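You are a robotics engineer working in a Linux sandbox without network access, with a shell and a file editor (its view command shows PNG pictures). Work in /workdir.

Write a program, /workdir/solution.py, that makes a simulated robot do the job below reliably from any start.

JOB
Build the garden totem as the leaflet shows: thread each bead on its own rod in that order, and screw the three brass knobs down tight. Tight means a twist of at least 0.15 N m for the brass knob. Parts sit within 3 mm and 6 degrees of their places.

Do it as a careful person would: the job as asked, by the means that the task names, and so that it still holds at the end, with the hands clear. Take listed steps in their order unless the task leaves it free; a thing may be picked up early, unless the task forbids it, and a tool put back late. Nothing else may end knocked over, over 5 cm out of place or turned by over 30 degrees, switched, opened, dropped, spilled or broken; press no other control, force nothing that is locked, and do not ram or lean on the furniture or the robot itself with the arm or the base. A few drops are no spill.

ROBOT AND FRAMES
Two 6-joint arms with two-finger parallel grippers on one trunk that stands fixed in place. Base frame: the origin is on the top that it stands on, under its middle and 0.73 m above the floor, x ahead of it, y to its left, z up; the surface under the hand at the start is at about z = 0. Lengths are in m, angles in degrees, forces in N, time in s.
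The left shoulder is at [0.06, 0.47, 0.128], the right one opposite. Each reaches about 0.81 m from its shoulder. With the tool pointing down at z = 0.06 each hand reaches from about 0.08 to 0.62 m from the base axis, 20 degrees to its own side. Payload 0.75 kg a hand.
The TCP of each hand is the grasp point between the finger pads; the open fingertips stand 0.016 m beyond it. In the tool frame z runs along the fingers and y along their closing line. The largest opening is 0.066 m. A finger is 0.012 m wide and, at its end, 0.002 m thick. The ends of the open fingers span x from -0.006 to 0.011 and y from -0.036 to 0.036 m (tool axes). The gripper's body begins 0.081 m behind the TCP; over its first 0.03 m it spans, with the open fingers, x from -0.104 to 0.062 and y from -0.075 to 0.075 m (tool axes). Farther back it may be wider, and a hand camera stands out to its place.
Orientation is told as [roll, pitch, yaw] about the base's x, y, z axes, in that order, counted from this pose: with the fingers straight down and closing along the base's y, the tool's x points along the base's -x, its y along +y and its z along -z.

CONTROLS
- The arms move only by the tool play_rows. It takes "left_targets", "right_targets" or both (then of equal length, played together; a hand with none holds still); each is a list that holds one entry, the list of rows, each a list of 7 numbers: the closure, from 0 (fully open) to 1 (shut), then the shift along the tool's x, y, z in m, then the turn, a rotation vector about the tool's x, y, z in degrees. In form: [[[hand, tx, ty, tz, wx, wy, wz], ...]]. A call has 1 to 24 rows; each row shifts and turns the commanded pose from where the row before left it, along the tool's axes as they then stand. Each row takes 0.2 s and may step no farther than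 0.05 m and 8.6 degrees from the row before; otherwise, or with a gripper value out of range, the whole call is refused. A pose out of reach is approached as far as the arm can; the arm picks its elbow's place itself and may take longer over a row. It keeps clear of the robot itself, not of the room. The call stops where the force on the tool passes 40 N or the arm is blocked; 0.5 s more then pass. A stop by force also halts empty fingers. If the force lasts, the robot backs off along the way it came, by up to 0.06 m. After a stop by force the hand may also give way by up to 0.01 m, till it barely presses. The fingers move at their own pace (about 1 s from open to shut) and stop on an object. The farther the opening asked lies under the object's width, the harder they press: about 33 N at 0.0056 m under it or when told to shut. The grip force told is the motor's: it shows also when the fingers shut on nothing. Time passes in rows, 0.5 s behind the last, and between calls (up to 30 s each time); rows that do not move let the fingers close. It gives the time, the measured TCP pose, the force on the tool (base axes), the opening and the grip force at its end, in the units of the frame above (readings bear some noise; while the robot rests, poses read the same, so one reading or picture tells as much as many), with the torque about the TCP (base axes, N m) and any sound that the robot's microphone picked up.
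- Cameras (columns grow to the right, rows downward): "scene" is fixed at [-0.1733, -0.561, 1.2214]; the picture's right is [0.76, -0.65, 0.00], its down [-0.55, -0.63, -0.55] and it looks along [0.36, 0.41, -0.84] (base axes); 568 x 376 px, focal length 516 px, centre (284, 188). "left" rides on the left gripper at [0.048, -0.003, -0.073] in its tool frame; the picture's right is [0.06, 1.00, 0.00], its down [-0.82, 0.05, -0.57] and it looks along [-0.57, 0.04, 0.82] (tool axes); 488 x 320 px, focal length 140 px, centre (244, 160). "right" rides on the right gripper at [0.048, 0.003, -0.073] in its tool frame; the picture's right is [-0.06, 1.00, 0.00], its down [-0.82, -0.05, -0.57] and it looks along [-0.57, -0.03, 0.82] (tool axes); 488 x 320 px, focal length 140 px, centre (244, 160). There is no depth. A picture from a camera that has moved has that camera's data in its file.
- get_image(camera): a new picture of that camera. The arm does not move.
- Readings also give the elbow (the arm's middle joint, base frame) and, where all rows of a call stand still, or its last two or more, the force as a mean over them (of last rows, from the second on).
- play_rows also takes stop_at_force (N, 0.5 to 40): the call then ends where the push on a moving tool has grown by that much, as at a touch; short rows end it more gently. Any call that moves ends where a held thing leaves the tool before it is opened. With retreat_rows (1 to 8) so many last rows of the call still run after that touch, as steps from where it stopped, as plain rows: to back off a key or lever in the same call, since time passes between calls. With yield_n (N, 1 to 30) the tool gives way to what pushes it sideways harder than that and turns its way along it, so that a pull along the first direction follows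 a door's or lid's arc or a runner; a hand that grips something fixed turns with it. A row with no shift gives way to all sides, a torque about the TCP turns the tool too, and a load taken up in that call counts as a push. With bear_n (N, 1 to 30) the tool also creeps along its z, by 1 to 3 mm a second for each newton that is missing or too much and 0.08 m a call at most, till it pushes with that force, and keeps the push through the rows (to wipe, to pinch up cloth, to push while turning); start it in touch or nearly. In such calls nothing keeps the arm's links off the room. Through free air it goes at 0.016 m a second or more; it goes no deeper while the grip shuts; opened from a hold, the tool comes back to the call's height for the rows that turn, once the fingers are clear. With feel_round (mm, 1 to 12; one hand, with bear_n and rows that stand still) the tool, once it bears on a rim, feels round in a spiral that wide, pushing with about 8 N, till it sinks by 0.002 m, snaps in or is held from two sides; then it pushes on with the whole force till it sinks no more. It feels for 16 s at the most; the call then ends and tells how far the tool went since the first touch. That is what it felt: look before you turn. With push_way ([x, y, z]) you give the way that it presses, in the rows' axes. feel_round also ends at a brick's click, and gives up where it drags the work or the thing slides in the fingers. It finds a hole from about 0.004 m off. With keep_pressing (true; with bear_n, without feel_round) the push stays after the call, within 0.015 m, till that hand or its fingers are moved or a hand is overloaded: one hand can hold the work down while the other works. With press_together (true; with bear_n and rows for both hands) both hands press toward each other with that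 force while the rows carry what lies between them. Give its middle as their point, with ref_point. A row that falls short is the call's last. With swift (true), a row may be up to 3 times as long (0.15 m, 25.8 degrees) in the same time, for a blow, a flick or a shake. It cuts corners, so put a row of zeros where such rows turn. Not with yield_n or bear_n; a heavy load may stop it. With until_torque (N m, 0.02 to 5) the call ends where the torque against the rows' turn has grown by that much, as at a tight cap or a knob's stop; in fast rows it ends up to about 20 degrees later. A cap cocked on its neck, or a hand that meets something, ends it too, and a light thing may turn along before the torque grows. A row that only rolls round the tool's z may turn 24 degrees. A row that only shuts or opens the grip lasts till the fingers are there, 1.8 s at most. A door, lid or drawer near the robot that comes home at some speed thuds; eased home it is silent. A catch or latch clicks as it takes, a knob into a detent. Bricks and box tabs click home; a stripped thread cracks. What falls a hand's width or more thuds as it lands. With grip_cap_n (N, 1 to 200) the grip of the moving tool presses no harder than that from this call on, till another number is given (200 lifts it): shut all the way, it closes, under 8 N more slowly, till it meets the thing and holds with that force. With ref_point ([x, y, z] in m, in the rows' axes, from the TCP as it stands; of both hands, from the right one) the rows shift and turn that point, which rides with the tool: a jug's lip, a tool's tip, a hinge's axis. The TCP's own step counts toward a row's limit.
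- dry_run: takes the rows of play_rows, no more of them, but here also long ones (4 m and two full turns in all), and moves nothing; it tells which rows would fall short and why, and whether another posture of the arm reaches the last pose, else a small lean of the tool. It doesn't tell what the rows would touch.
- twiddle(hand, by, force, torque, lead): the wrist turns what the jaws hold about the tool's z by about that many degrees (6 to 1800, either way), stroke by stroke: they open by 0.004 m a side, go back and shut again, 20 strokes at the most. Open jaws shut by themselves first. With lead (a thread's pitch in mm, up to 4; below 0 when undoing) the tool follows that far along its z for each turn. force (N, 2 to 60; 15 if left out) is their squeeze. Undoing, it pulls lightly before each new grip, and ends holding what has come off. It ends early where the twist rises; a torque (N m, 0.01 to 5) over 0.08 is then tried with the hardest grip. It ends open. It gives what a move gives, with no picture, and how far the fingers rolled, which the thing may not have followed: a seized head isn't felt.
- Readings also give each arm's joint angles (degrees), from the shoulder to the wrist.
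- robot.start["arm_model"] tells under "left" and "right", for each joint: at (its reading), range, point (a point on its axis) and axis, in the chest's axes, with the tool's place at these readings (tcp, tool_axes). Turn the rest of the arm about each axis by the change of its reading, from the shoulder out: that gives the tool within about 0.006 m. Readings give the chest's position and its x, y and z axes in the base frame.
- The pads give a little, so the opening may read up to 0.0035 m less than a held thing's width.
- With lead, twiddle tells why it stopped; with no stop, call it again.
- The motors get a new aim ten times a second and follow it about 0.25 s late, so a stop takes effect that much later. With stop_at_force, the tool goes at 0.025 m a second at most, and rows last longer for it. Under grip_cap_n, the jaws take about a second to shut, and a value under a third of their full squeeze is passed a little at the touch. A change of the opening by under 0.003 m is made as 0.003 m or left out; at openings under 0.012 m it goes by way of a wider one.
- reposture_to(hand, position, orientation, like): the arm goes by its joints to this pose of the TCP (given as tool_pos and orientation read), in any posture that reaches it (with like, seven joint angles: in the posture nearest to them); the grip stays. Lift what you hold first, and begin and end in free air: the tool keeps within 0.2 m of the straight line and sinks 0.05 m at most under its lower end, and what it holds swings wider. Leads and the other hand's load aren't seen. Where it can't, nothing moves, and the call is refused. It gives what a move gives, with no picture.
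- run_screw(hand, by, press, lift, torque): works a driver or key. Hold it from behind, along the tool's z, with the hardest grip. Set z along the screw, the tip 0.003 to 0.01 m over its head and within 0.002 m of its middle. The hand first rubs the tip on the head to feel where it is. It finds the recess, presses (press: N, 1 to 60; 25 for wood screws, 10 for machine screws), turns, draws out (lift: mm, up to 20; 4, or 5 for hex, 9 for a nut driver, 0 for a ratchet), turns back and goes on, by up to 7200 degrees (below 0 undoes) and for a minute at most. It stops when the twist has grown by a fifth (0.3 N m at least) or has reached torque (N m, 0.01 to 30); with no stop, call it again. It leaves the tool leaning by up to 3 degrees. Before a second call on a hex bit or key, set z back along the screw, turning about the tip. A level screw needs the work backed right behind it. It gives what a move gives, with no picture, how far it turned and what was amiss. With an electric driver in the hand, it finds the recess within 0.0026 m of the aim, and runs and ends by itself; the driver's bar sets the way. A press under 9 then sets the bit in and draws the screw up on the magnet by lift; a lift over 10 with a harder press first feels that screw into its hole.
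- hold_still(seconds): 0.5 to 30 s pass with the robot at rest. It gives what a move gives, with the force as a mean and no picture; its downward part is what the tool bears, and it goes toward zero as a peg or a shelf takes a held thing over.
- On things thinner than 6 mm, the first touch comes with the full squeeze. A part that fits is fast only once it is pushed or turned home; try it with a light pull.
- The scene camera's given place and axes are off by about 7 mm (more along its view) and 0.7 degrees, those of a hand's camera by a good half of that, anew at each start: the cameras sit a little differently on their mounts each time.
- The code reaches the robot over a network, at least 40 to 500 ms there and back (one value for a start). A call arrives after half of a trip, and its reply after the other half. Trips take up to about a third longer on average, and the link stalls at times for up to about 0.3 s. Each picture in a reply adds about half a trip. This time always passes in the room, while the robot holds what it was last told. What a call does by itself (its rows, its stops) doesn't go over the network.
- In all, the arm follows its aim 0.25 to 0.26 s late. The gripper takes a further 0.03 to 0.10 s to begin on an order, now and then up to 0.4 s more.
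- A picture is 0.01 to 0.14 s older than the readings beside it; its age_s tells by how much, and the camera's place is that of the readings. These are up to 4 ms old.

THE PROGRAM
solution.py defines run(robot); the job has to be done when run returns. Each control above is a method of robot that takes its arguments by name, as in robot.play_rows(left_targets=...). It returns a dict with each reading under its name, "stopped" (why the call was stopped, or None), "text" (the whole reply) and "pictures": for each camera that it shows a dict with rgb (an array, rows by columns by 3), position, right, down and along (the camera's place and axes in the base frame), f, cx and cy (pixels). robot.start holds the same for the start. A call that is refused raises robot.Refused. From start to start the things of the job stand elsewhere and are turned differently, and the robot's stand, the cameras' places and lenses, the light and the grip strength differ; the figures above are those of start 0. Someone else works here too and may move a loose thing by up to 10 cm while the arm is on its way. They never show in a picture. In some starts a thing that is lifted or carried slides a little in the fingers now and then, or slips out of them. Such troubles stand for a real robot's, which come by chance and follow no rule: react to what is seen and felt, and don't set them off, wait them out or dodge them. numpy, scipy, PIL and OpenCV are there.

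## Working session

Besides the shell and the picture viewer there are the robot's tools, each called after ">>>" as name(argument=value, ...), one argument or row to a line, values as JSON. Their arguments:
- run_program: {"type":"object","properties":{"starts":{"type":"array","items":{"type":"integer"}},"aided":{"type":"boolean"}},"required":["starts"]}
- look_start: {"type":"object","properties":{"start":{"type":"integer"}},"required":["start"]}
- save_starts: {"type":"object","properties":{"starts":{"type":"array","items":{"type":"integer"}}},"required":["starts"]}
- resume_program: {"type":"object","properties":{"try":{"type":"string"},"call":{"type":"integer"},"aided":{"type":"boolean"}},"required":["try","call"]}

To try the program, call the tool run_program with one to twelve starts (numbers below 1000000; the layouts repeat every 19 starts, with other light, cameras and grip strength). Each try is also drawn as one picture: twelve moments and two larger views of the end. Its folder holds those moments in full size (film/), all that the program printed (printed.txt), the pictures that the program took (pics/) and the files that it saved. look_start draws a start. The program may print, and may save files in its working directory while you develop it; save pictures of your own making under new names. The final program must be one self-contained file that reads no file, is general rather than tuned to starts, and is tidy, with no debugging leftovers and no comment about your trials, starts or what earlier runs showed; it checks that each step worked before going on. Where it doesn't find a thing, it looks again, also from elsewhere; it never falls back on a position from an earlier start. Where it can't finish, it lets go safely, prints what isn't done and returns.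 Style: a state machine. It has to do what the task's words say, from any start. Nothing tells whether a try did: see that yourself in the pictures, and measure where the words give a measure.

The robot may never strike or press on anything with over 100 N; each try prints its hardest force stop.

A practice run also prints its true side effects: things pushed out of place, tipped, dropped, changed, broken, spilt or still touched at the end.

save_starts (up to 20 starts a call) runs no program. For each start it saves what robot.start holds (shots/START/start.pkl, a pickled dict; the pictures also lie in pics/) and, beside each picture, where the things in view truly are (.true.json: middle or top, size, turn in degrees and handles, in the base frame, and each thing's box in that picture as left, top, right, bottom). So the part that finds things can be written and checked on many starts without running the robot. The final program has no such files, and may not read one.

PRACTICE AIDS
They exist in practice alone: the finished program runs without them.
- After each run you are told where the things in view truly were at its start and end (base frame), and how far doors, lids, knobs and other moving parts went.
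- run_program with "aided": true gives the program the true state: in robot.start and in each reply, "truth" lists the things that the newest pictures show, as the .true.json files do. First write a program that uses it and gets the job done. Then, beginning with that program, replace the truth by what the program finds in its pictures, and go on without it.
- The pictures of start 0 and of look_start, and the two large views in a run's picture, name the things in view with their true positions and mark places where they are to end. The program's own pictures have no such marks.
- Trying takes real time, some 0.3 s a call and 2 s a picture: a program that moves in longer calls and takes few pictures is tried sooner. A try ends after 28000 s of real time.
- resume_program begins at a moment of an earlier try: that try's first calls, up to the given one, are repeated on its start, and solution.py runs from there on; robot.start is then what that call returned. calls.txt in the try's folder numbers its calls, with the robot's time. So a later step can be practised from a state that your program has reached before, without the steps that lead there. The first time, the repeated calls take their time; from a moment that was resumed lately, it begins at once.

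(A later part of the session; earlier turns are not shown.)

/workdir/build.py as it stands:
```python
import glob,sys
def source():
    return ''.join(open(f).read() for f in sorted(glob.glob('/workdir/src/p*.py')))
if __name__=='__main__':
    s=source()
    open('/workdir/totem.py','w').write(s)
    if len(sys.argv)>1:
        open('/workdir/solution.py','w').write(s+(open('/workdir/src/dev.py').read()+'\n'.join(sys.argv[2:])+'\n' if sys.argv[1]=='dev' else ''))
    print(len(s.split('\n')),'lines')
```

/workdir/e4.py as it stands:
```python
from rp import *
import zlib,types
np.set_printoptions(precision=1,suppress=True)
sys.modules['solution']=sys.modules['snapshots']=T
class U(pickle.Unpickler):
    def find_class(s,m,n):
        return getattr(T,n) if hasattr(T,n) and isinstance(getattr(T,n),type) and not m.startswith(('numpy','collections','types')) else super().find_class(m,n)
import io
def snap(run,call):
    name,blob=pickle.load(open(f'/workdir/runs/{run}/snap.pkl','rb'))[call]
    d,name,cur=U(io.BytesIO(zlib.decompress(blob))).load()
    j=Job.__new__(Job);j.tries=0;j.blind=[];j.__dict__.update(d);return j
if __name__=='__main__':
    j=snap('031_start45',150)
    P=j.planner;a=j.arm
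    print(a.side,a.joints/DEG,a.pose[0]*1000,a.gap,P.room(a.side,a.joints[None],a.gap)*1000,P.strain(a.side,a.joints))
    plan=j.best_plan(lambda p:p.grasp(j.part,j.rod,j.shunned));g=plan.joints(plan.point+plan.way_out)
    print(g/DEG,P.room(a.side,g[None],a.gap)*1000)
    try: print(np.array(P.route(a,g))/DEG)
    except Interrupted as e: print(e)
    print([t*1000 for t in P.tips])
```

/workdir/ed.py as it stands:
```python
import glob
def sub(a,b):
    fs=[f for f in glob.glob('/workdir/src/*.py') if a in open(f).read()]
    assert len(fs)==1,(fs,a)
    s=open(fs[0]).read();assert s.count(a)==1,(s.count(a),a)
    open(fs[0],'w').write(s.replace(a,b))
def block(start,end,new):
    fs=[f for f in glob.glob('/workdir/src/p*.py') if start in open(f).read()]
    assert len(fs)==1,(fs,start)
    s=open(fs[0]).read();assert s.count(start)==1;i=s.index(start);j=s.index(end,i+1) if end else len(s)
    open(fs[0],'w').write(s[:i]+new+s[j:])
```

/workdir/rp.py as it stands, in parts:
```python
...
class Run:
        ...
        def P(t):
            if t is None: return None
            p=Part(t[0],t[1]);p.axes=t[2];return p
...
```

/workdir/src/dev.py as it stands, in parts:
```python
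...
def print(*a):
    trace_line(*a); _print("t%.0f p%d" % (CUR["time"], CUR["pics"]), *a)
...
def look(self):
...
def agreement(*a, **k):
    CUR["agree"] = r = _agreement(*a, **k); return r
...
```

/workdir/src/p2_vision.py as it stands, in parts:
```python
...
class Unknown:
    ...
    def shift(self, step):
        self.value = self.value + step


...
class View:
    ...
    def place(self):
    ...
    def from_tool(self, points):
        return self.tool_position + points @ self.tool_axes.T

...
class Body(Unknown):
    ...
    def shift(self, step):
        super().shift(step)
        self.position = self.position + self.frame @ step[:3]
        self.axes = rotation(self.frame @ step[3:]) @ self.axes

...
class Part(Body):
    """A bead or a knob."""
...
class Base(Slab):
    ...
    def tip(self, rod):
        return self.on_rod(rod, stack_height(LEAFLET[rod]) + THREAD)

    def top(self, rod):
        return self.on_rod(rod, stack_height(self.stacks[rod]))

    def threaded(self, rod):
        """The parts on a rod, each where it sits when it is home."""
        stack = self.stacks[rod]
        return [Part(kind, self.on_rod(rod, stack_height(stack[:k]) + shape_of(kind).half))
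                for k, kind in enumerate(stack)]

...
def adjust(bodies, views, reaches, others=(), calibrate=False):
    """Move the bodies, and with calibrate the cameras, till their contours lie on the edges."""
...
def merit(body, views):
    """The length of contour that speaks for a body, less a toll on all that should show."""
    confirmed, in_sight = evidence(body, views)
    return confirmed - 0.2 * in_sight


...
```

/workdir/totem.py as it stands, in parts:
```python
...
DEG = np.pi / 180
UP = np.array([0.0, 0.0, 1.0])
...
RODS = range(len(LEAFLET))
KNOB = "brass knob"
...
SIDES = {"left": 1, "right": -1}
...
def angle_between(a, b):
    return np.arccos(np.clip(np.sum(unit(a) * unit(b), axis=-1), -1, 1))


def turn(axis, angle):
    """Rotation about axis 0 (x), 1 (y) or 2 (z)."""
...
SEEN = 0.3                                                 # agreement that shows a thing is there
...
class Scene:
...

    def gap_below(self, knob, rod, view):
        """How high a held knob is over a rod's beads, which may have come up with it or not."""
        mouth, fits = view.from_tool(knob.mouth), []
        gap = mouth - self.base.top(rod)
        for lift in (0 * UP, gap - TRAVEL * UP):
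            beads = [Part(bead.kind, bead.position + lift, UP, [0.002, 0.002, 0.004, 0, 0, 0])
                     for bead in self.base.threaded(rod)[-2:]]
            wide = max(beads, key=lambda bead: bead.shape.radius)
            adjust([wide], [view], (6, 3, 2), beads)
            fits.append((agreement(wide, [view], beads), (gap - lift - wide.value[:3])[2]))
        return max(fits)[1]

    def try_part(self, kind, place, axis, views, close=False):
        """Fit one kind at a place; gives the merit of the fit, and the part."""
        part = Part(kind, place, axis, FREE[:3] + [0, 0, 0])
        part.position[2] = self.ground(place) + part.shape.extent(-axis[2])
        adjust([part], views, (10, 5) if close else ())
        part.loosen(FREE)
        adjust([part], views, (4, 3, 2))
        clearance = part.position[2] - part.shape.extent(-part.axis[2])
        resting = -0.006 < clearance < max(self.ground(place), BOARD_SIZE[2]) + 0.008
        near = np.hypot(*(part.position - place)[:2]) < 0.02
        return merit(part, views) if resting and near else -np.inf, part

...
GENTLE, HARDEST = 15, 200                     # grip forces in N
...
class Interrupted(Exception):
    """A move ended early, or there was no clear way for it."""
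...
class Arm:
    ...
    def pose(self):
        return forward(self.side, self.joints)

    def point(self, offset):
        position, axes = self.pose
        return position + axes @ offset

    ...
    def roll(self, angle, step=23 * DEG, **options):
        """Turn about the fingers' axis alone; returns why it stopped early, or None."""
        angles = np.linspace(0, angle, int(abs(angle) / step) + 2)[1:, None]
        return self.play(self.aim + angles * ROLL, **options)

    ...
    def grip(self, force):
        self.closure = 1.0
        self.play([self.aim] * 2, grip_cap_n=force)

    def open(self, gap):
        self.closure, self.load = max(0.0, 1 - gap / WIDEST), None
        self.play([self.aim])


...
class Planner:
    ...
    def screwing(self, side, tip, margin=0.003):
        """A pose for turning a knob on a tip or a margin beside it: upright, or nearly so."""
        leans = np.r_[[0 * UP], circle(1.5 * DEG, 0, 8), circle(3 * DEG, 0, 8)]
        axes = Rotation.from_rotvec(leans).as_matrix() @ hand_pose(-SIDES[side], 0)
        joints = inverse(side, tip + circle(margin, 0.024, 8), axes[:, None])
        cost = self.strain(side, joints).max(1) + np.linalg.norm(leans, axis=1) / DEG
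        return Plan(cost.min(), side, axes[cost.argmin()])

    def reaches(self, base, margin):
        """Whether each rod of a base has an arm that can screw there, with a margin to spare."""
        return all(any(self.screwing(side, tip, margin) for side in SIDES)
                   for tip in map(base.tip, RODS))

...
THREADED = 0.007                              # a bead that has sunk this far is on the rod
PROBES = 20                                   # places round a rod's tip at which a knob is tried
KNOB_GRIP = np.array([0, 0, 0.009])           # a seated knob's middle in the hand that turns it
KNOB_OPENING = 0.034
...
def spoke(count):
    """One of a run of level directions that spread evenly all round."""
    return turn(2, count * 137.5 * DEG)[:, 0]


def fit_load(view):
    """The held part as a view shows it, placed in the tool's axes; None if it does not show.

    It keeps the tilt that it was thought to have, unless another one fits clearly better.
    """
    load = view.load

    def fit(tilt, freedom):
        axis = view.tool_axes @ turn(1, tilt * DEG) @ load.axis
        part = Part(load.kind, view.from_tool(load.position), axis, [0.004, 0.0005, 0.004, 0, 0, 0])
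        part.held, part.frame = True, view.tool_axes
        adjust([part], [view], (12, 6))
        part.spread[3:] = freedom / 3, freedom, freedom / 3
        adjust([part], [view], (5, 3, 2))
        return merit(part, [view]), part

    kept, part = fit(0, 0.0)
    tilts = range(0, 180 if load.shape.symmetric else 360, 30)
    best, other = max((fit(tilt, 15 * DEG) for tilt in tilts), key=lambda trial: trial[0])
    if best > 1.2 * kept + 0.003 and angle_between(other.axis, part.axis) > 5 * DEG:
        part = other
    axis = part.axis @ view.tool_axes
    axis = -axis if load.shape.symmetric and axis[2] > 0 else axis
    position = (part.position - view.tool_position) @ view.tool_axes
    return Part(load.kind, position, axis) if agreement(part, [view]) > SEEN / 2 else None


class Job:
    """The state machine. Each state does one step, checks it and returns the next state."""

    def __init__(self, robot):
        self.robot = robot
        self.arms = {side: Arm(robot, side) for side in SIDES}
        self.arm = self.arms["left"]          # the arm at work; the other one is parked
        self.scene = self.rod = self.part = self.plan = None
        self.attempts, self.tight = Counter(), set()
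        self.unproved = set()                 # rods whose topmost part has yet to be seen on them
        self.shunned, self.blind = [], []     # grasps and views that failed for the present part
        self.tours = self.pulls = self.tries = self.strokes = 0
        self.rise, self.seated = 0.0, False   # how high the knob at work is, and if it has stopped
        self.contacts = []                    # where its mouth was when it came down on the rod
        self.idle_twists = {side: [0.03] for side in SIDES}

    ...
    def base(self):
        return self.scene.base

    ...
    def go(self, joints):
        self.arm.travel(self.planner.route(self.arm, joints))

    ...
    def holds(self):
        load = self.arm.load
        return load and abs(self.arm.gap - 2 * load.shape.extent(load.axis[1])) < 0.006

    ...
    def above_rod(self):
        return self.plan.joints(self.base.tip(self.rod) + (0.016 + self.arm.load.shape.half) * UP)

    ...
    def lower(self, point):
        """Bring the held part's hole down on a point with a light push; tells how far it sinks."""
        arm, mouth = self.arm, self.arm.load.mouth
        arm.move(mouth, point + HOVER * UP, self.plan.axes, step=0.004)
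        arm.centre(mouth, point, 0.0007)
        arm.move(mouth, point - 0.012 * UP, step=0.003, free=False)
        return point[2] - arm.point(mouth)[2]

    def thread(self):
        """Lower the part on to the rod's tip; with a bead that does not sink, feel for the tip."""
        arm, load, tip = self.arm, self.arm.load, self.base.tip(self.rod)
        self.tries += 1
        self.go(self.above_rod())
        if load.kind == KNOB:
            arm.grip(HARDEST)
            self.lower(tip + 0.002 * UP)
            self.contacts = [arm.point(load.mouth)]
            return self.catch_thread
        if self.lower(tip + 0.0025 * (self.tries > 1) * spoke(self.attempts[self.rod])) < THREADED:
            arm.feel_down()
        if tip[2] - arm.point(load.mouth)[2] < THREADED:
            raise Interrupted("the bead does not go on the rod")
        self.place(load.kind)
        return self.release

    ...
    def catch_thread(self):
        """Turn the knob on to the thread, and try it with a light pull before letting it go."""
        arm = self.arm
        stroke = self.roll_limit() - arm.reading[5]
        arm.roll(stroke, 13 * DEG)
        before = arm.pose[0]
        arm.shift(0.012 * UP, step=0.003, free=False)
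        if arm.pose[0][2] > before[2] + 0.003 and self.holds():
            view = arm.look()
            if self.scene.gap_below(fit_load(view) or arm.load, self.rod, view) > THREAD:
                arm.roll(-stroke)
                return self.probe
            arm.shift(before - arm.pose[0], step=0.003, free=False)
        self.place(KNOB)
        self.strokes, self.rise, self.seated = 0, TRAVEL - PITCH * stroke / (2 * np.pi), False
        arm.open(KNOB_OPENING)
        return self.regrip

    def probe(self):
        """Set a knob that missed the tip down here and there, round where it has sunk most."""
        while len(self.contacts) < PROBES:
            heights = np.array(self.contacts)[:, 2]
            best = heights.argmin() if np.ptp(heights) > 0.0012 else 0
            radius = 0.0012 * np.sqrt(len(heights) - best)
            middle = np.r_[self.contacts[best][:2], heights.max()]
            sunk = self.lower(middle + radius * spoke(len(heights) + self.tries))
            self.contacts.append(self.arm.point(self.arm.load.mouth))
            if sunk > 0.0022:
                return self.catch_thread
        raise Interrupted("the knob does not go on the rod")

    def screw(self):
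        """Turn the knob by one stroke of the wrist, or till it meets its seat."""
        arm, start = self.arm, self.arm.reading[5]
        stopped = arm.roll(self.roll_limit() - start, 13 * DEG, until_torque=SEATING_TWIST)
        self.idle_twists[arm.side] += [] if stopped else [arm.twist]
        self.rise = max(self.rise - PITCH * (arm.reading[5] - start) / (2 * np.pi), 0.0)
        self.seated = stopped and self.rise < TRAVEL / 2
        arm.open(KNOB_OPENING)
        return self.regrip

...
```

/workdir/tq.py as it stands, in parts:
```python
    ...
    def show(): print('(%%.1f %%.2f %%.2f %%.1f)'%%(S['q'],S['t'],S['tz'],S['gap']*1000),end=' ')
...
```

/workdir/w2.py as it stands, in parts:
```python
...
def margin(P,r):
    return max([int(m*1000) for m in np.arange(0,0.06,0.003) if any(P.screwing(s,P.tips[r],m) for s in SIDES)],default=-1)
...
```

```bash
cd /workdir; cat > e_.py <<'E'
from ed import *
block('def fit_load(view):','class Job:','''def fit_held(view, tilt=0.0, freedom=0.0, slide=0.004):
    """Fit the held part to a view, from a tilt; freedom and slide are its play in tilt and in x."""
    load = view.load
    axis = view.tool_axes @ turn(1, tilt) @ load.axis
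    part = Part(load.kind, view.from_tool(load.position), axis, [slide, 0.0005, 0.004, 0, 0, 0])
    part.held, part.frame = True, view.tool_axes
    adjust([part], [view], (12, 6))
    part.spread[3:] = freedom / 3, freedom, freedom / 3
    adjust([part], [view], (5, 3, 2))
    return part


def fit_load(view):
    """The held part as a view shows it, placed in the tool's axes; None if it does not show.

    It keeps the tilt that it was thought to have, unless another one fits clearly better. A knob
    also keeps its x unless it has clearly slid, as its size in the picture tells that less well.
    """
    load, part = view.load, fit_held(view)
    tilts = np.arange(0, 180 if load.shape.symmetric else 360, 30) * DEG
    other = max((fit_held(view, tilt, 15 * DEG) for tilt in tilts), key=lambda p: merit(p, [view]))
    better = merit(other, [view]) > 1.2 * merit(part, [view]) + 0.003
    if better and angle_between(other.axis, part.axis) > 5 * DEG:
        part = other
    elif load.kind == KNOB and abs(part.value[0]) < 0.0025:
        part = fit_held(view, slide=0)
    axis = part.axis @ view.tool_axes
    axis = -axis if load.shape.symmetric and axis[2] > 0 else axis
    position = (part.position - view.tool_position) @ view.tool_axes
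    return Part(load.kind, position, axis) if agreement(part, [view]) > SEEN / 2 else None


''')
block('    def gap_below(self','    def try_part(','''    def on_thread(self, knob, rod, view):
        """Whether a knob that was pulled at sits right over a rod's beads, lifted or not."""
        gap, fits = knob.mouth - self.base.top(rod) - 0.004 * UP, []
        for lift in (0 * UP, gap):
            beads = [Part(bead.kind, bead.position + lift, UP, [0.002, 0.002, 0.004, 0, 0, 0])
                     for bead in self.base.threaded(rod)[-2:]]
            wide = max(beads, key=lambda bead: bead.shape.radius)
            adjust([wide], [view], (6, 3, 2), beads)
            astray = np.linalg.norm(gap - lift - wide.value[:3])
            fits.append((agreement(wide, [view], beads), astray))
        score, astray = max(fits)
        return score > SEEN and astray < 0.0065

''')
sub('PROBES = 20                                   # places round a rod\'s tip at which a knob is tried\n','')
sub('        self.contacts = []                    # where its mouth was when it came down on the rod\n','')
sub('''        self.tries += 1
        self.go(self.above_rod())
        if load.kind == KNOB:
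            arm.grip(HARDEST)
            self.lower(tip + 0.002 * UP)
            self.contacts = [arm.point(load.mouth)]
            return self.catch_thread
        if self.lower(tip + 0.0025 * (self.tries > 1) * spoke(self.attempts[self.rod])) < THREADED:
''','''        aside = (self.tries > 0) * spoke(self.attempts[self.rod])
        self.tries += 1
        self.go(self.above_rod())
        if load.kind == KNOB:
            arm.grip(HARDEST)
            self.lower(tip + 0.002 * UP + 0.0014 * aside)
            return self.catch_thread
        if self.lower(tip + 0.0025 * aside) < THREADED:
''')
block('        before = arm.pose[0]\n        arm.shift(0.012 * UP, step=0.003','        self.place(KNOB)','''        before, sunk = arm.pose[0], (self.base.tip(self.rod) - arm.point(arm.load.mouth))[2]
        arm.shift(0.012 * UP, step=0.003, free=False)
        held_down = arm.pose[0][2] < before[2] + 0.003 and sunk < 0.008
        if self.holds() and not held_down:
            view = arm.look()
            if not self.scene.on_thread(fit_held(view, slide=0), self.rod, view):
                arm.roll(-stroke)
                raise Interrupted("the knob has not caught the thread")
            arm.shift(before - arm.pose[0], step=0.003, free=False)
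''')
block('    def probe(self):','    def screw(self):','')
E
python e_.py; sed -i 's/^wrap(Scene, "gap_below".*/wrap(Scene, "on_thread", lambda r, s, k, rod, v: "%s %.2f %s" % (r, CUR["agree"], mm(k.mouth - s.base.top(rod))))/' src/dev.py; python build.py
cat > g7.py <<'E'
from rp import *
D=pickle.load(open('/tmp/catch.pkl','rb'))
for r,n,rod,nx,z0,p0,v,S in sorted(D,key=lambda x:(x[3][0],x[3][1]!='screw')):
    print(r,n,nx[0][:3],nx[1][:3],int(S.on_thread(fit_held(v,slide=0),rod,v)),end=' | ')
E
python g7.py; echo; grep -n -A42 "def pull" src/p5_plan.py; grep -h -B1 -A3 "cannot be pulled" runs/051_start7[03]/trace.txt | head -60
```

```text
2084 lines
57 278 pro cat 0 | 57 294 pro cat 0 | 57 295 pro cat 1 | 57 296 pro cat 0 | 57 297 pro cat 0 | 66 117 pro cat 1 | 66 161 pro cat 0 | 67 220 pro cat 0 | 70 144 pro cat 0 | 71 143 pro cat 0 | 73 95 pro cat 0 | 73 96 pro cat 0 | 73 97 pro cat 0 | 73 98 pro cat 0 | 73 99 pro cat 0 | 73 100 pro cat 0 | 73 101 pro cat 0 | 73 102 pro cat 0 | 73 103 pro cat 0 | 73 104 pro cat 0 | 73 105 pro cat 0 | 73 106 pro cat 0 | 73 107 pro cat 0 | 73 108 pro cat 0 | 73 109 pro cat 0 | 73 110 pro cat 0 | 73 111 pro cat 0 | 73 112 pro cat 0 | 73 113 pro cat 0 | 73 114 pro rec 0 | 74 108 pro cat 0 | 74 109 pro cat 0 | 74 110 pro cat 0 | 74 111 pro cat 0 | 74 112 pro cat 0 | 74 113 pro cat 0 | 74 114 pro cat 0 | 74 115 pro cat 0 | 74 116 pro cat 0 | 74 117 pro cat 0 | 75 162 pro cat 0 | 64 133 reg scr 1 | 61 173 reg scr 1 | 62 146 reg scr 1 | 63 146 reg scr 1 | 66 133 reg scr 1 | 67 161 reg scr 1 | 68 164 reg scr 1 | 69 97 reg scr 1 | 70 108 reg scr 1 | 71 113 reg scr 1 | 73 122 reg scr 1 | 73 139 reg scr 1 | 74 151 reg scr 1 | 75 133 reg scr 1 | 57 279 reg rec 0 | 57 298 reg rec 0 | 66 118 reg rec 0 | 74 118 reg rec 0 | 
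351:    def pull(self):
352-        """A grip on an end rod, and a short pull on it that brings all rods within reach."""
353-        base, load, pulls = self.base, Part(KNOB, [0.003, 0, 0.005]), []
354-        loose = self.balls[base.inside(self.balls[:, :3]) < 0]
355-        for length, rod, azimuth in product(np.arange(0.01, 0.13, 0.01), (0, 2), AZIMUTHS[:, 0]):
356-            pull = length * turn(2, azimuth)[:, 0]
357-            moved = base.dragged(rod, pull)
358-            sliding = self.scene.board.inside(np.r_[base.far_feet(rod), moved.far_feet(rod)])
359-            room = (-moved.inside(loose[:, :3]) - loose[:, 3]).min(initial=1)
360-            bare = self.tips[rod, 2] - base.top(rod)[2] > 0.037
361-            if bare and min(sliding.min(), room) > 0.004 and self.reaches(moved, 0.021):
362-                pulls.append((length + 0.06 * np.exp(-room / 0.02), rod, pull))
363-        axes = hand_pose(AZIMUTHS, np.array([25, 35, 43, 50]) * DEG).reshape(-1, 3, 3)
364-        for _, rod, pull in sorted(pulls, key=lambda option: option[0]):
365-            point, plans = base.top(rod) + 0.022 * UP, []
366-            positions = point - axes @ load.position
367-            for side in SIDES:
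368-                cost = self.strain(side, inverse(side, positions + 1.2 * pull + 0.03 * UP, axes))
369-                cost = self.assess(side, positions, axes, BACK_OFF * backwards(axes), 0.024, cost)
370-                plans.append(Plan(cost.min(), side, axes[cost.argmin()], point, load, 0.024))
371-            if cheapest(plans):
372-                return cheapest(plans), rod, pull
373-        raise Interrupted("the base cannot be pulled within reach")
shift_base t1196 c574 p119 cpu54 rod 0 brass knob #3
shift_base: the base cannot be pulled within reach
recover t1196 c574 p119 cpu54 rod 0 brass knob #3
shift_base t1199 c576 p119 cpu54 rod 0 brass knob #3
shift_base: the base cannot be pulled within reach
recover t1199 c576 p119 cpu55 rod 0 brass knob #3
shift_base t1201 c578 p119 cpu55 rod 0 brass knob #3
shift_base: the base cannot be pulled within reach
recover t1201 c578 p119 cpu55 rod 0 brass knob #3
shift_base t1204 c580 p119 cpu55 rod 0 brass knob #3
shift_base: the base cannot be pulled within reach
recover t1204 c580 p119 cpu55 rod 0 brass knob #3
examine t1206 c582 p119 cpu56 rod 2 brass knob #1
     recognise True 0.71 [384.6 113.4 21.4] tilt 0
--
shift_base t2080 c1022 p175 cpu77 rod 1 brass knob #4
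shift_base: the base cannot be pulled within reach
recover t2080 c1022 p175 cpu77 rod 1 brass knob #4
shift_base t2083 c1024 p175 cpu77 rod 1 brass knob #4
shift_base: the base cannot be pulled within reach
recover t2083 c1024 p175 cpu78 rod 1 brass knob #4
shift_base t2085 c1026 p175 cpu78 rod 1 brass knob #4
shift_base: the base cannot be pulled within reach
recover t2085 c1026 p175 cpu78 rod 1 brass knob #4
shift_base t2088 c1028 p175 cpu78 rod 1 brass knob #4
shift_base: the base cannot be pulled within reach
recover t2088 c1028 p175 cpu78 rod 1 brass knob #4
verify t2090 c1030 p175 cpu78 rod 1 brass knob #5
     follow_base True 0.51 [ 0.1 2.4 -0.7] [  0.3   0.2 -13.3]
```

```bash
cd /workdir; ls runs/051_start73 runs | head -120 | tr '\n' ' '; grep -l "^shift_base t" runs/*/trace.txt; cat > g8.py <<'E'
from rp import *
import re
from e4 import snap
for d in sorted(glob.glob('runs/051*')+glob.glob('runs/04[67]*')):
    SN=pickle.load(open(d+'/snap.pkl','rb'))
    calls=[c for c,(nm,_) in SN.items() if nm in('catch_thread','tighten')]
    j0=snap(d[5:],min(SN));out=[]
    last=None
    for c in calls:
        j=snap(d[5:],c)
        if (j.rod,SN[c][0])==last: continue
        last=(j.rod,SN[c][0]);P=j.planner
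        m=[max([k for k in range(0,40,4) if any(P.screwing(s,j.base.tip(r),k/1000) for s in SIDES)],default=-1) if r not in j.tight else 99 for r in RODS]
        yaw=lambda b:np.arctan2(b.axes[1,0],b.axes[0,0])/DEG
        out.append('%s%d %s %.0fmm %.0f°'%(SN[c][0][0],j.rod,','.join('-' if x==99 else str(x) for x in m),np.linalg.norm(j.base.position-j0.base.position)*1000,yaw(j.base)-yaw(j0.base)))
    print(d[14:],' | '.join(out))
E
python g8.py
```

```text
runs: 002_start3 003_start3 004_start3 005_start3 006_start3 007_start3 008_start19 008_start20 008_start21 008_start22 009_start19 009_start23 009_start24 009_start25 009_start26 009_start27 009_start28 009_start29 009_start30 009_start31 009_start32 009_start33 010_start34 010_start35 010_start36 010_start37 011_start3 012_start19 012_start27 012_start36 013_start3 014_start3 015_start3 016_start3 017_start3 018_start3 019_start26 020_start26 021_start27 022_start3 023_start0 023_start1 023_start3 024_start11 024_start7 025_start11 025_start7 026_start11 026_start7 027_start1 027_start7 028_start1 029_start1 030_start7 031_start39 031_start45 032_start39 033_start39 034_start39 035_start39 036_start40 036_start41 037_start46 037_start64 038_start46 039_start46 040_start46 041_start46 042_start46 043_start46 044_start46 045_start46 046_start61 047_start62 048_start3 049_start3 050_start3 051_start57 051_start63 051_start66 051_start67 051_start68 051_start69 051_start70 051_start71 051_start72 051_start73 051_start74 051_start75  runs/051_start73: calls.txt film film.png log.pkl pics printed.txt snap.pkl solution.py trace.txt runs/024_start11/trace.txt
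runs/024_start7/trace.txt
runs/026_start11/trace.txt
runs/026_start7/trace.txt
runs/027_start7/trace.txt
runs/030_start7/trace.txt
runs/031_start45/trace.txt
runs/037_start64/trace.txt
runs/051_start68/trace.txt
runs/051_start70/trace.txt
runs/051_start73/trace.txt
61 c0 36,32,36 1mm -0° | t0 36,28,36 7mm -0° | c2 -,32,36 6mm -1° | t2 -,36,32 5mm -1° | c1 -,32,- 1mm -4° | t1 -,32,- 2mm -4°
62 c0 16,36,36 4mm -0° | t0 20,36,36 8mm -0° | c2 -,36,36 5mm 2° | t2 -,36,28 11mm 2° | c1 -,36,- 10mm 1° | t1 -,36,- 10mm 1°
57 c0 36,36,36 1mm 0° | t0 16,36,36 42mm -13° | c1 -,36,36 35mm -20° | t1 -,36,36 36mm -20°
63 c0 36,36,36 2mm 0° | t0 36,36,36 2mm 0° | c2 -,36,36 2mm 0° | t2 -,36,36 5mm 0° | c1 -,36,- 5mm 1° | t1 -,36,- 5mm 1°
66 c0 36,20,36 3mm 0° | t0 36,24,36 24mm -0° | c2 -,28,36 17mm -6° | t2 -,24,36 14mm -6°
67 c0 36,12,36 4mm 2° | t0 36,12,36 19mm 2° | c2 -,16,36 14mm -3° | t2 -,12,36 16mm -3° | c1 -,12,- 16mm -3° | t1 -,8,- 15mm -2°
68 c0 24,36,36 29mm 3° | t0 24,36,36 30mm 3° | c2 -,36,36 27mm 3° | t2 -,36,36 26mm 3° | c1 -,36,- 27mm 6° | t1 -,36,- 26mm 6°
69 c0 36,36,32 5mm -1° | t0 36,36,32 6mm -1° | c2 -,36,32 7mm -1° | t2 -,36,32 6mm -1° | c1 -,36,- 7mm 1° | t1 -,36,- 8mm 1°
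70 c0 24,36,32 3mm 1° | t0 0,36,36 20mm -5° | c2 -,36,36 22mm -7° | t2 -,36,32 15mm -7° | c1 -,36,- 15mm -7° | t1 -,36,- 22mm -7°
71 c0 36,36,36 3mm -2° | t0 36,36,28 11mm -8° | c2 -,36,28 13mm -8° | t2 -,36,32 12mm -8° | c1 -,36,- 10mm -9° | t1 -,36,- 25mm -9°
72 c0 36,36,16 5mm 0° | t0 36,36,16 7mm 0° | c2 -,36,20 5mm -2° | t2 -,36,12 21mm -2° | c1 -,36,- 14mm 5° | t1 -,36,- 15mm 5°
73 c0 36,16,36 2mm 1° | t0 36,20,36 4mm 1° | c2 -,20,36 2mm -0° | t2 -,16,36 8mm -0° | c1 -,12,- 6mm -6° | t1 -,4,- 19mm -19°
74 c0 36,36,36 2mm 0° | t0 36,36,36 8mm 1° | c2 -,36,36 7mm 3° | t2 -,36,36 5mm 3° | c1 -,36,- 5mm 3° | t1 -,36,- 10mm 3°
75 c0 36,36,36 3mm 1° | t0 36,36,36 4mm 1° | c2 -,36,36 6mm -1° | t2 -,36,36 11mm -1° | c1 -,36,- 5mm -6° | t1 -,32,- 14mm -6°
```

```bash
cd /workdir; cat > g9.py <<'E'
from rp import *
import re
from e4 import snap
np.set_printoptions(precision=1,suppress=True)
for run in sys.argv[1:]:
    d='runs/'+run;SN=pickle.load(open(d+'/snap.pkl','rb'));cs=sorted(SN);last=None
    for a,b,c in zip(cs,cs[1:],cs[2:]):
        if SN[a][0] in('screw','tighten') and SN[b][0]=='regrip':
            j,k,l=snap(run,a),snap(run,b),snap(run,c)
            if j.rod!=last: print(run,'rod',j.rod,j.arm.side);last=j.rod
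            p0,A0=j.arm.pose;p1,A1=k.arm.pose
            t0,t1=j.base.tip(j.rod),l.base.tip(j.rod)
            seat=j.base.threaded(j.rod)[-1].position
            print('  ',SN[a][0][:3],'roll %4.0f'%((k.arm.reading[5]-j.arm.reading[5])/DEG),'knob in hand',(seat-p0)@A0*1000,'hand moved',((p1-p0)@A0*1000)[:2],'knob moved',((t1-t0)@A0*1000)[:2],'room',((t1-t0)*1000)[:2],'rise %.1f'%(j.rise*1000),SN[c][0][:3])
E
python g9.py 051_start73 051_start70
```

```text
051_start73 rod 0 left
   scr roll   30 knob in hand [ 0.9 -0.4  5.7] hand moved [-0.5  0.6] knob moved [-0.3  0.3] room [-0.3  0.2] rise 5.7 scr
   scr roll  300 knob in hand [0.5 0.  9.7] hand moved [-0.9 -0. ] knob moved [-0.2  1. ] room [-1.   0.1] rise 5.6 scr
   scr roll  299 knob in hand [ 0.6 -0.1 11.8] hand moved [-0.6 -0.1] knob moved [0.  0.6] room [-0.6 -0. ] rise 4.8 scr
   scr roll   42 knob in hand [ 0.1 -0.   6.1] hand moved [-0.7  1.5] knob moved [-0.1  0.3] room [-0.3  0.1] rise 4.0 scr
   scr roll  299 knob in hand [0.5 0.2 8.5] hand moved [-2. -1.] knob moved [ 0.2 -1.5] room [ 1.6 -0.1] rise 3.9 scr
   scr roll  299 knob in hand [-0.3  0.3 11. ] hand moved [-1.9 -0.4] knob moved [-0.4 -1.5] room [1.4 0.5] rise 3.0 scr
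   scr roll   52 knob in hand [0.5 0.7 5.6] hand moved [4.6 7.9] knob moved [-0.6 -0.1] room [0.  0.6] rise 2.2 tig
   tig roll   30 knob in hand [-0.6 -0.2  8.2] hand moved [-0.7 -0.7] knob moved [0.  0.2] room [-0.2 -0. ] rise 2.0 scr
   scr roll  299 knob in hand [1.1 0.4 8.9] hand moved [-0.8 -2.1] knob moved [-0.1 -1.1] room [1.1 0.1] rise 2.0 scr
   scr roll  238 knob in hand [ 0.5  0.3 10.6] hand moved [-3.3 -3.6] knob moved [-3.  -2.7] room [2.5 3.1] rise 1.2 tig
051_start73 rod 2 right
   scr roll  299 knob in hand [-0.1  1.5  9.9] hand moved [-1.1  1.3] knob moved [-1.5  0.1] room [-1.4 -0.7] rise 5.7 scr
   scr roll  299 knob in hand [0.4 1.7 9.4] hand moved [0.5 1. ] knob moved [-0.1 -0.2] room [-0.2  0.1] rise 4.9 scr
   scr roll  298 knob in hand [0.6 1.5 9.6] hand moved [-1.1  1. ] knob moved [-1.8  0.2] room [-1.5 -0.9] rise 4.0 scr
   scr roll  299 knob in hand [ 1.6  1.8 11.7] hand moved [0.2 2.6] knob moved [-1.2  0.8] room [-0.8 -1.2] rise 3.2 scr
   scr roll  299 knob in hand [2.2 1.6 9.5] hand moved [1.4 2.7] knob moved [-0.6  2. ] room [ 0.2 -2.1] rise 2.4 scr
   scr roll  299 knob in hand [ 1.1  1.4 10. ] hand moved [-0.4  1.8] knob moved [-0.6  0.3] room [-0.4 -0.5] rise 1.5 scr
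   scr roll   93 knob in hand [ 0.5  1.7 10.6] hand moved [ 1.3 -0.1] knob moved [-0.  -0.2] room [-0.1  0.2] rise 0.7 tig
051_start73 rod 1 left
   scr roll    8 knob in hand [-0.1 -0.4  1.5] hand moved [-0.1  0.5] knob moved [-0.2  0.4] room [-0.4  0.2] rise 5.7 scr
   scr roll  300 knob in hand [ 0.3 -0.   9. ] hand moved [-1.1 -2.4] knob moved [ 0.5 -4.7] room [ 4.6 -0.6] rise 5.7 scr
   scr roll  299 knob in hand [ 0.3 -0.   8. ] hand moved [-1.2 -2.7] knob moved [ 0.1 -4.3] room [ 4.3 -0.3] rise 4.8 scr
   scr roll  298 knob in hand [ 1.   0.1 10.3] hand moved [-0.7 -3.1] knob moved [ 0.  -6.1] room [ 6.1 -0.3] rise 4.0 scr
   scr roll  299 knob in hand [0.1 0.1 9.1] hand moved [-0.4 -2.3] knob moved [ 0.2 -6.5] room [ 6.5 -0.4] rise 3.2 scr
   scr roll  289 knob in hand [ 0.4  0.4 10.1] hand moved [-1.6 -2.8] knob moved [0.3 0.5] room [-0.5 -0.3] rise 2.4 scr
   scr roll  280 knob in hand [1.4 0.2 5. ] hand moved [-1.5 -1.6] knob moved [-0.  -0.3] room [ 0.2 -0. ] rise 1.6 rec
   scr roll  298 knob in hand [ 0.4 -0.1  4.8] hand moved [-0.6  0.3] knob moved [0.6 0.4] room [-0.4 -0.5] rise 0.0 scr
   scr roll    6 knob in hand [ 0.1  0.1 10.1] hand moved [-0.2  0.4] knob moved [-0.6 -1.6] room [1.6 0.6] rise 0.0 tig
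   tig roll   30 knob in hand [-0.   1.3  4.6] hand moved [0.7 1.1] knob moved [-0.4 -1.6] room [-1.4 -0.8] rise 0.0 tig
   tig roll   30 knob in hand [-1.  -0.1 11.3] hand moved [-1.4  0.3] knob moved [-0.7  0.6] room [-0.6  0.8] rise 0.0 tig
051_start70 rod 0 right
   scr roll  300 knob in hand [0.4 0.1 9. ] hand moved [-1.4 -0.8] knob moved [-1. -1.] room [-1.4 -0.1] rise 5.7 scr
   scr roll  299 knob in hand [0.7 0.8 8.9] hand moved [-0.1 -1.7] knob moved [-0.1 -4.4] room [-3.3  2.9] rise 4.9 scr
   scr roll  299 knob in hand [0.2 0.7 6.1] hand moved [-0.4 -1. ] knob moved [-0.2 -3.2] room [-2.5  2.1] rise 4.1 scr
   scr roll  299 knob in hand [0.8 0.7 8.2] hand moved [-1.  -2.5] knob moved [ 0.4 -3.8] room [-2.5  2.8] rise 3.2 scr
   scr roll  299 knob in hand [-0.1  0.7  6.8] hand moved [-0.4 -1.5] knob moved [-0.1 -3.1] room [-2.3  2. ] rise 2.4 scr
   scr roll  299 knob in hand [-0.1  0.1  6.1] hand moved [-0.7 -2.8] knob moved [-1.1 -3. ] room [-3.   1.2] rise 1.6 scr
   scr roll  152 knob in hand [0.1 0.9 7.7] hand moved [-5.5 -6.7] knob moved [0. 0.] room [0. 0.] rise 0.7 rec
   scr roll   27 knob in hand [1.3 0.3 7.5] hand moved [-0.1 -0.2] knob moved [-1.6  1.2] room [-0.1 -2. ] rise 0.6 tig
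051_start70 rod 2 left
   scr roll  299 knob in hand [-0.3 -0.7  8.4] hand moved [-0.9 -0.6] knob moved [0.4 0. ] room [-0.  -0.4] rise 5.7 scr
   scr roll  300 knob in hand [ 0.5 -0.8  8. ] hand moved [-0.7 -0.4] knob moved [-0.1 -0. ] room [0.  0.1] rise 4.9 scr
   scr roll  300 knob in hand [ 0.4 -1.  10.3] hand moved [-1.1 -1. ] knob moved [-0.5 -0.9] room [0.9 0.5] rise 4.0 scr
   scr roll  299 knob in hand [-1.3 -0.6 11.6] hand moved [-0.4 -1.7] knob moved [ 0.4 -1.8] room [ 1.8 -0.4] rise 3.2 scr
   scr roll  300 knob in hand [-0.4 -1.   7.8] hand moved [ 0.1 -2. ] knob moved [ 1.  -0.8] room [ 0.8 -1. ] rise 2.4 scr
   scr roll  299 knob in hand [-1.6 -0.9 11.2] hand moved [-0.1 -2. ] knob moved [-0.3 -2.9] room [3.  0.3] rise 1.6 scr
   scr roll   80 knob in hand [-0.8 -0.4  5.4] hand moved [-1.  1.] knob moved [ 0.  -0.5] room [ 0.5 -0.1] rise 0.7 tig
   tig roll   30 knob in hand [ 1.5 -1.3  7.6] hand moved [-0.8 -0.4] knob moved [-0.2  2.4] room [-2.4  0.2] rise 0.5 tig
051_start70 rod 1 right
   scr roll  300 knob in hand [0.7 0.6 7.8] hand moved [ 0.4 -1.5] knob moved [ 0.5 -0.3] room [0.1 0.6] rise 5.7 scr
   scr roll  299 knob in hand [ 0.   0.4 11.7] hand moved [-1.3 -0.6] knob moved [ 0.  -2.6] room [-1.7  2. ] rise 4.9 scr
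   scr roll  299 knob in hand [ 0.3 -0.2 10.7] hand moved [-0.9  0.1] knob moved [ 0.1 -0.1] room [0.  0.2] rise 4.0 scr
   scr roll  299 knob in hand [-0.6  0.2  6.5] hand moved [-0.6 -1.4] knob moved [ 0.4 -0.7] room [-0.1  0.8] rise 3.2 scr
   scr roll  299 knob in hand [ 0.6 -0.2 10.9] hand moved [-1.  -1.6] knob moved [-0.4 -2.3] room [-1.9  1.4] rise 2.4 scr
   scr roll  298 knob in hand [-0.2  0.   5.5] hand moved [-0.9 -1.7] knob moved [0.6 0.3] room [0.6 0.2] rise 1.6 scr
   scr roll   78 knob in hand [ 0.1  0.5 10.7] hand moved [-0.1  1.8] knob moved [-0.3 -0.5] room [-0.6  0.2] rise 0.7 tig
   tig roll   30 knob in hand [0.7 0.3 8.8] hand moved [0.3 0.1] knob moved [-0.1  1.4] room [ 0.9 -1.1] rise 0.5 tig
```

```bash
cd /workdir; cat > e_.py <<'E'
from ed import *
sub('''        """Whether each rod of a base has an arm that can screw there, with a margin to spare."""
        return all(any(self.screwing(side, tip, margin) for side in SIDES)
                   for tip in map(base.tip, RODS))''','''        """Whether each rod that lacks its knob has an arm that can screw there, with a margin."""
        return all(any(self.screwing(side, base.tip(rod), margin) for side in SIDES)
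                   for rod in RODS if KNOB not in base.stacks[rod])''')
E
python e_.py; python build.py; cat runs/051_start73/printed.txt | head; grep -n -B12 -A12 "force" runs/051_start73/trace.txt | head -50; for r in runs/051*; do echo $r; grep -v "^END\| END" $r/printed.txt | cut -c1-150 | grep -v "cannot be pulled" | head -12; done
```

```text
2084 lines
t110 p21     ! 110.0 [] stopped in row 13 (left hand): the force on the tool passed its limit at 58 N (the readings are from after the
t110 p21 grasp: stopped in row 13 (left hand): the force on the tool passed its limit at 58 N (the readings are from after the stop); the commanded pose is now the measured one
t851 p84     ! 850.9 [] stopped in row 4 (left hand): it sank and bears again, or is held from two sides; the commanded pose is now th
t1313 p114 probe: the knob does not go on the rod
t2077 p175     ! 2076.6 [] stopped in row 3 (left hand): the held thing left the tool; the commanded pose is now the measured one
t2077 p175 regrip: stopped in row 3 (left hand): the held thing left the tool; the commanded pose is now the measured one
t2080 p175 shift_base: the base cannot be pulled within reach
t2083 p175 shift_base: the base cannot be pulled within reach
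t2085 p175 shift_base: the base cannot be pulled within reach
t2088 p175 shift_base: the base cannot be pulled within reach
1-survey t0 c0 p0 cpu1 
2-approach t83 c48 p20 cpu18 rod 0 green disc #1
3-     best_plan left cost 1.0 lean 0 slant 0 rod False at [318.1 362.7 20.5] gap 66
4-     follow_part True 0.73 [0.9 0.2 0.3] at [319. 362.9 20.8]
5-grasp t106 c52 p21 cpu19 rod 0 green disc #1
6:    ! 110.0 [] stopped in row 13 (left hand): the force on the tool passed its limit at 58 N (the readings are from after the
7:grasp: stopped in row 13 (left hand): the force on the tool passed its limit at 58 N (the readings are from after the stop); the commanded pose is now the measured one
8-recover t110 c53 p21 cpu19 rod 0 green disc #1
9-examine t113 c55 p21 cpu19 rod 0 green disc #2
10-     recognise False 0.01 [319. 362.9 20.8] tilt 0
11-     review found; last green disc [291.4 351.4 21.5]
12-examine t118 c61 p23 cpu19 rod 0 green disc #3
13-     recognise True 0.84 [291.1 351.2 21.3] tilt 0
14-approach t125 c66 p25 cpu20 rod 0 green disc #3
15-     best_plan left cost 1.2 lean 7 slant 7 rod False at [291.1 351.2 21.3] gap 66
16-     follow_part True 0.70 [-0.1 0.3 -0.1] at [291. 351.6 21.2]
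17-grasp t129 c69 p26 cpu20 rod 0 green disc #3
18-     move [-1.3 -0. -0.8]
19-     centre [-1.3 -0. -0.8]
runs/051_start57
t519 p55     ! 519.3 [] stopped in row 4 (right hand): it sank and bears again, or is held from two sides; the commanded pose is now t
t554 p58     ! 553.5 ['heard: thud'] stopped in row 12 (left hand): the held thing left the tool; the commanded pose is now the measured one
t554 p58 aim: stopped in row 12 (left hand): the held thing left the tool; the commanded pose is now the measured one
t624 p71     ! 623.5 [] stopped in row 10 (left hand): the held thing left the tool; the commanded pose is now the measured one
t624 p71 grasp: stopped in row 10 (left hand): the held thing left the tool; the commanded pose is now the measured one
t1793 p279     ! 1793.1 ['heard: thud'] None
t1796 p280 regrip: the knob does not show on its rod
t2002 p299 regrip: the knob does not show on its rod
t2115 p311     ! 2114.7 [] stopped in row 15 (left hand): the held thing left the tool; the commanded pose is now the measured one
t2115 p311 put_down: stopped in row 15 (left hand): the held thing left the tool; the commanded pose is now the measured one
t2795 p382 Not done: rod 3 from the left lacks all from the green barrel on.
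runs/051_start63
t2135 p187     ! 2135.3 [] stopped in row 1 (left hand): the held thing left the tool; the commanded pose is now the measured one
runs/051_start66
t874 p91     ! 874.3 [] stopped in row 4 (right hand): it sank and bears again, or is held from two sides; the commanded pose is now t
t1157 p118     ! 1157.3 ['heard: thud, thud, thud'] None
t1157 p119 regrip: the knob does not show on its rod
t3370 p525 Not done: rod 2 from the left lacks all from the brass knob on.
runs/051_start67
t404 p52     ! 403.9 [] stopped in row 11 (right hand): the held thing left the tool; the commanded pose is now the measured one
t404 p52 grasp: stopped in row 11 (right hand): the held thing left the tool; the commanded pose is now the measured one
t737 p86     ! 737.0 [] stopped in row 7 (right hand): the held thing left the tool; the commanded pose is now the measured one
t737 p86 grasp: stopped in row 7 (right hand): the held thing left the tool; the commanded pose is now the measured one
t1125 p127     ! 1125.0 [] stopped in row 11 (right hand): the held thing left the tool; the commanded pose is now the measured one
t1125 p127 grasp: stopped in row 11 (right hand): the held thing left the tool; the commanded pose is now the measured one
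t1594 p170 regrip: the knob does not show on its rod
t1843 p191     ! 1843.1 [] stopped in row 8 (right hand): the held thing left the tool; the commanded pose is now the measured one
t1843 p191 grasp: stopped in row 8 (right hand): the held thing left the tool; the commanded pose is now the measured one
t2236 p221 regrip: the knob does not show on its rod
runs/051_start68
t470 p56     ! 470.3 [] stopped in row 4 (right hand): it sank and bears again, or is held from two sides; the commanded pose is now t
t773 p81     ! 773.0 [] stopped in row 4 (right hand): it sank and bears again, or is held from two sides; the commanded pose is now t
t870 p87     ! 870.2 [] stopped in row 11 (left hand): the held thing left the tool; the commanded pose is now the measured one
t870 p87 grasp: stopped in row 11 (left hand): the held thing left the tool; the commanded pose is now the measured one
runs/051_start69
t852 p72     ! 852.5 [] stopped in row 4 (right hand): it sank and bears again, or is held from two sides; the commanded pose is now t
t1032 p86     ! 1031.5 [] stopped in row 4 (left hand): it sank and bears again, or is held from two sides; the commanded pose is now th
t1627 p125 regrip: the knob does not show on its rod
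runs/051_start70
t386 p45     ! 386.1 [] stopped in row 11 (right hand): the held thing left the tool; the commanded pose is now the measured one
t386 p45 grasp: stopped in row 11 (right hand): the held thing left the tool; the commanded pose is now the measured one
t1137 p116 regrip: the knob does not show on its rod
runs/051_start71
t1026 p87     ! 1025.7 [] stopped in row 10 (left hand): the held thing left the tool; the commanded pose is now the measured one
t1026 p87 grasp: stopped in row 10 (left hand): the held thing left the tool; the commanded pose is now the measured one
t1314 p116 regrip: the knob does not show on its rod
t1558 p132     ! 1558.4 ['heard: thud'] stopped in row 24 (right hand): the held thing left the tool; the commanded pose is now the measured one
t1558 p132 aim: stopped in row 24 (right hand): the held thing left the tool; the commanded pose is now the measured one
runs/051_start72
t195 p25     ! 194.6 [] stopped in row 10 (left hand): the held thing left the tool; the commanded pose is now the measured one
t195 p25 grasp: stopped in row 10 (left hand): the held thing left the tool; the commanded pose is now the measured one
t492 p56     ! 491.8 [] stopped in row 10 (left hand): the held thing left the tool; the commanded pose is now the measured one
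t492 p56 grasp: stopped in row 10 (left hand): the held thing left the tool; the commanded pose is now the measured one
t493 p57 inspect: the part is not in the hand as it should be
t696 p79     ! 696.5 [] stopped in row 4 (right hand): it sank and bears again, or is held from two sides; the commanded pose is now t
t978 p99     ! 978.0 [] stopped in row 4 (left hand): it sank and bears again, or is held from two sides; the commanded pose is now th
runs/051_start73
t110 p21     ! 110.0 [] stopped in row 13 (left hand): the force on the tool passed its limit at 58 N (the readings are from after the
t110 p21 grasp: stopped in row 13 (left hand): the force on the tool passed its limit at 58 N (the readings are from after the stop); the commanded po
t851 p84     ! 850.9 [] stopped in row 4 (left hand): it sank and bears again, or is held from two sides; the commanded pose is now th
t1313 p114 probe: the knob does not go on the rod
t2077 p175     ! 2076.6 [] stopped in row 3 (left hand): the held thing left the tool; the commanded pose is now the measured one
t2077 p175 regrip: stopped in row 3 (left hand): the held thing left the tool; the commanded pose is now the measured one
runs/051_start74
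t1248 p119 regrip: the knob does not show on its rod
runs/051_start75
t1018 p80     ! 1018.5 [] stopped in row 4 (right hand): it sank and bears again, or is held from two sides; the commanded pose is now t
t1109 p86     ! 1109.0 [] stopped in row 8 (right hand): the held thing left the tool; the commanded pose is now the measured one
t1109 p86 grasp: stopped in row 8 (right hand): the held thing left the tool; the commanded pose is now the measured one
t1222 p101     ! 1221.9 [] stopped in row 4 (right hand): it sank and bears again, or is held from two sides; the commanded pose is now t
```

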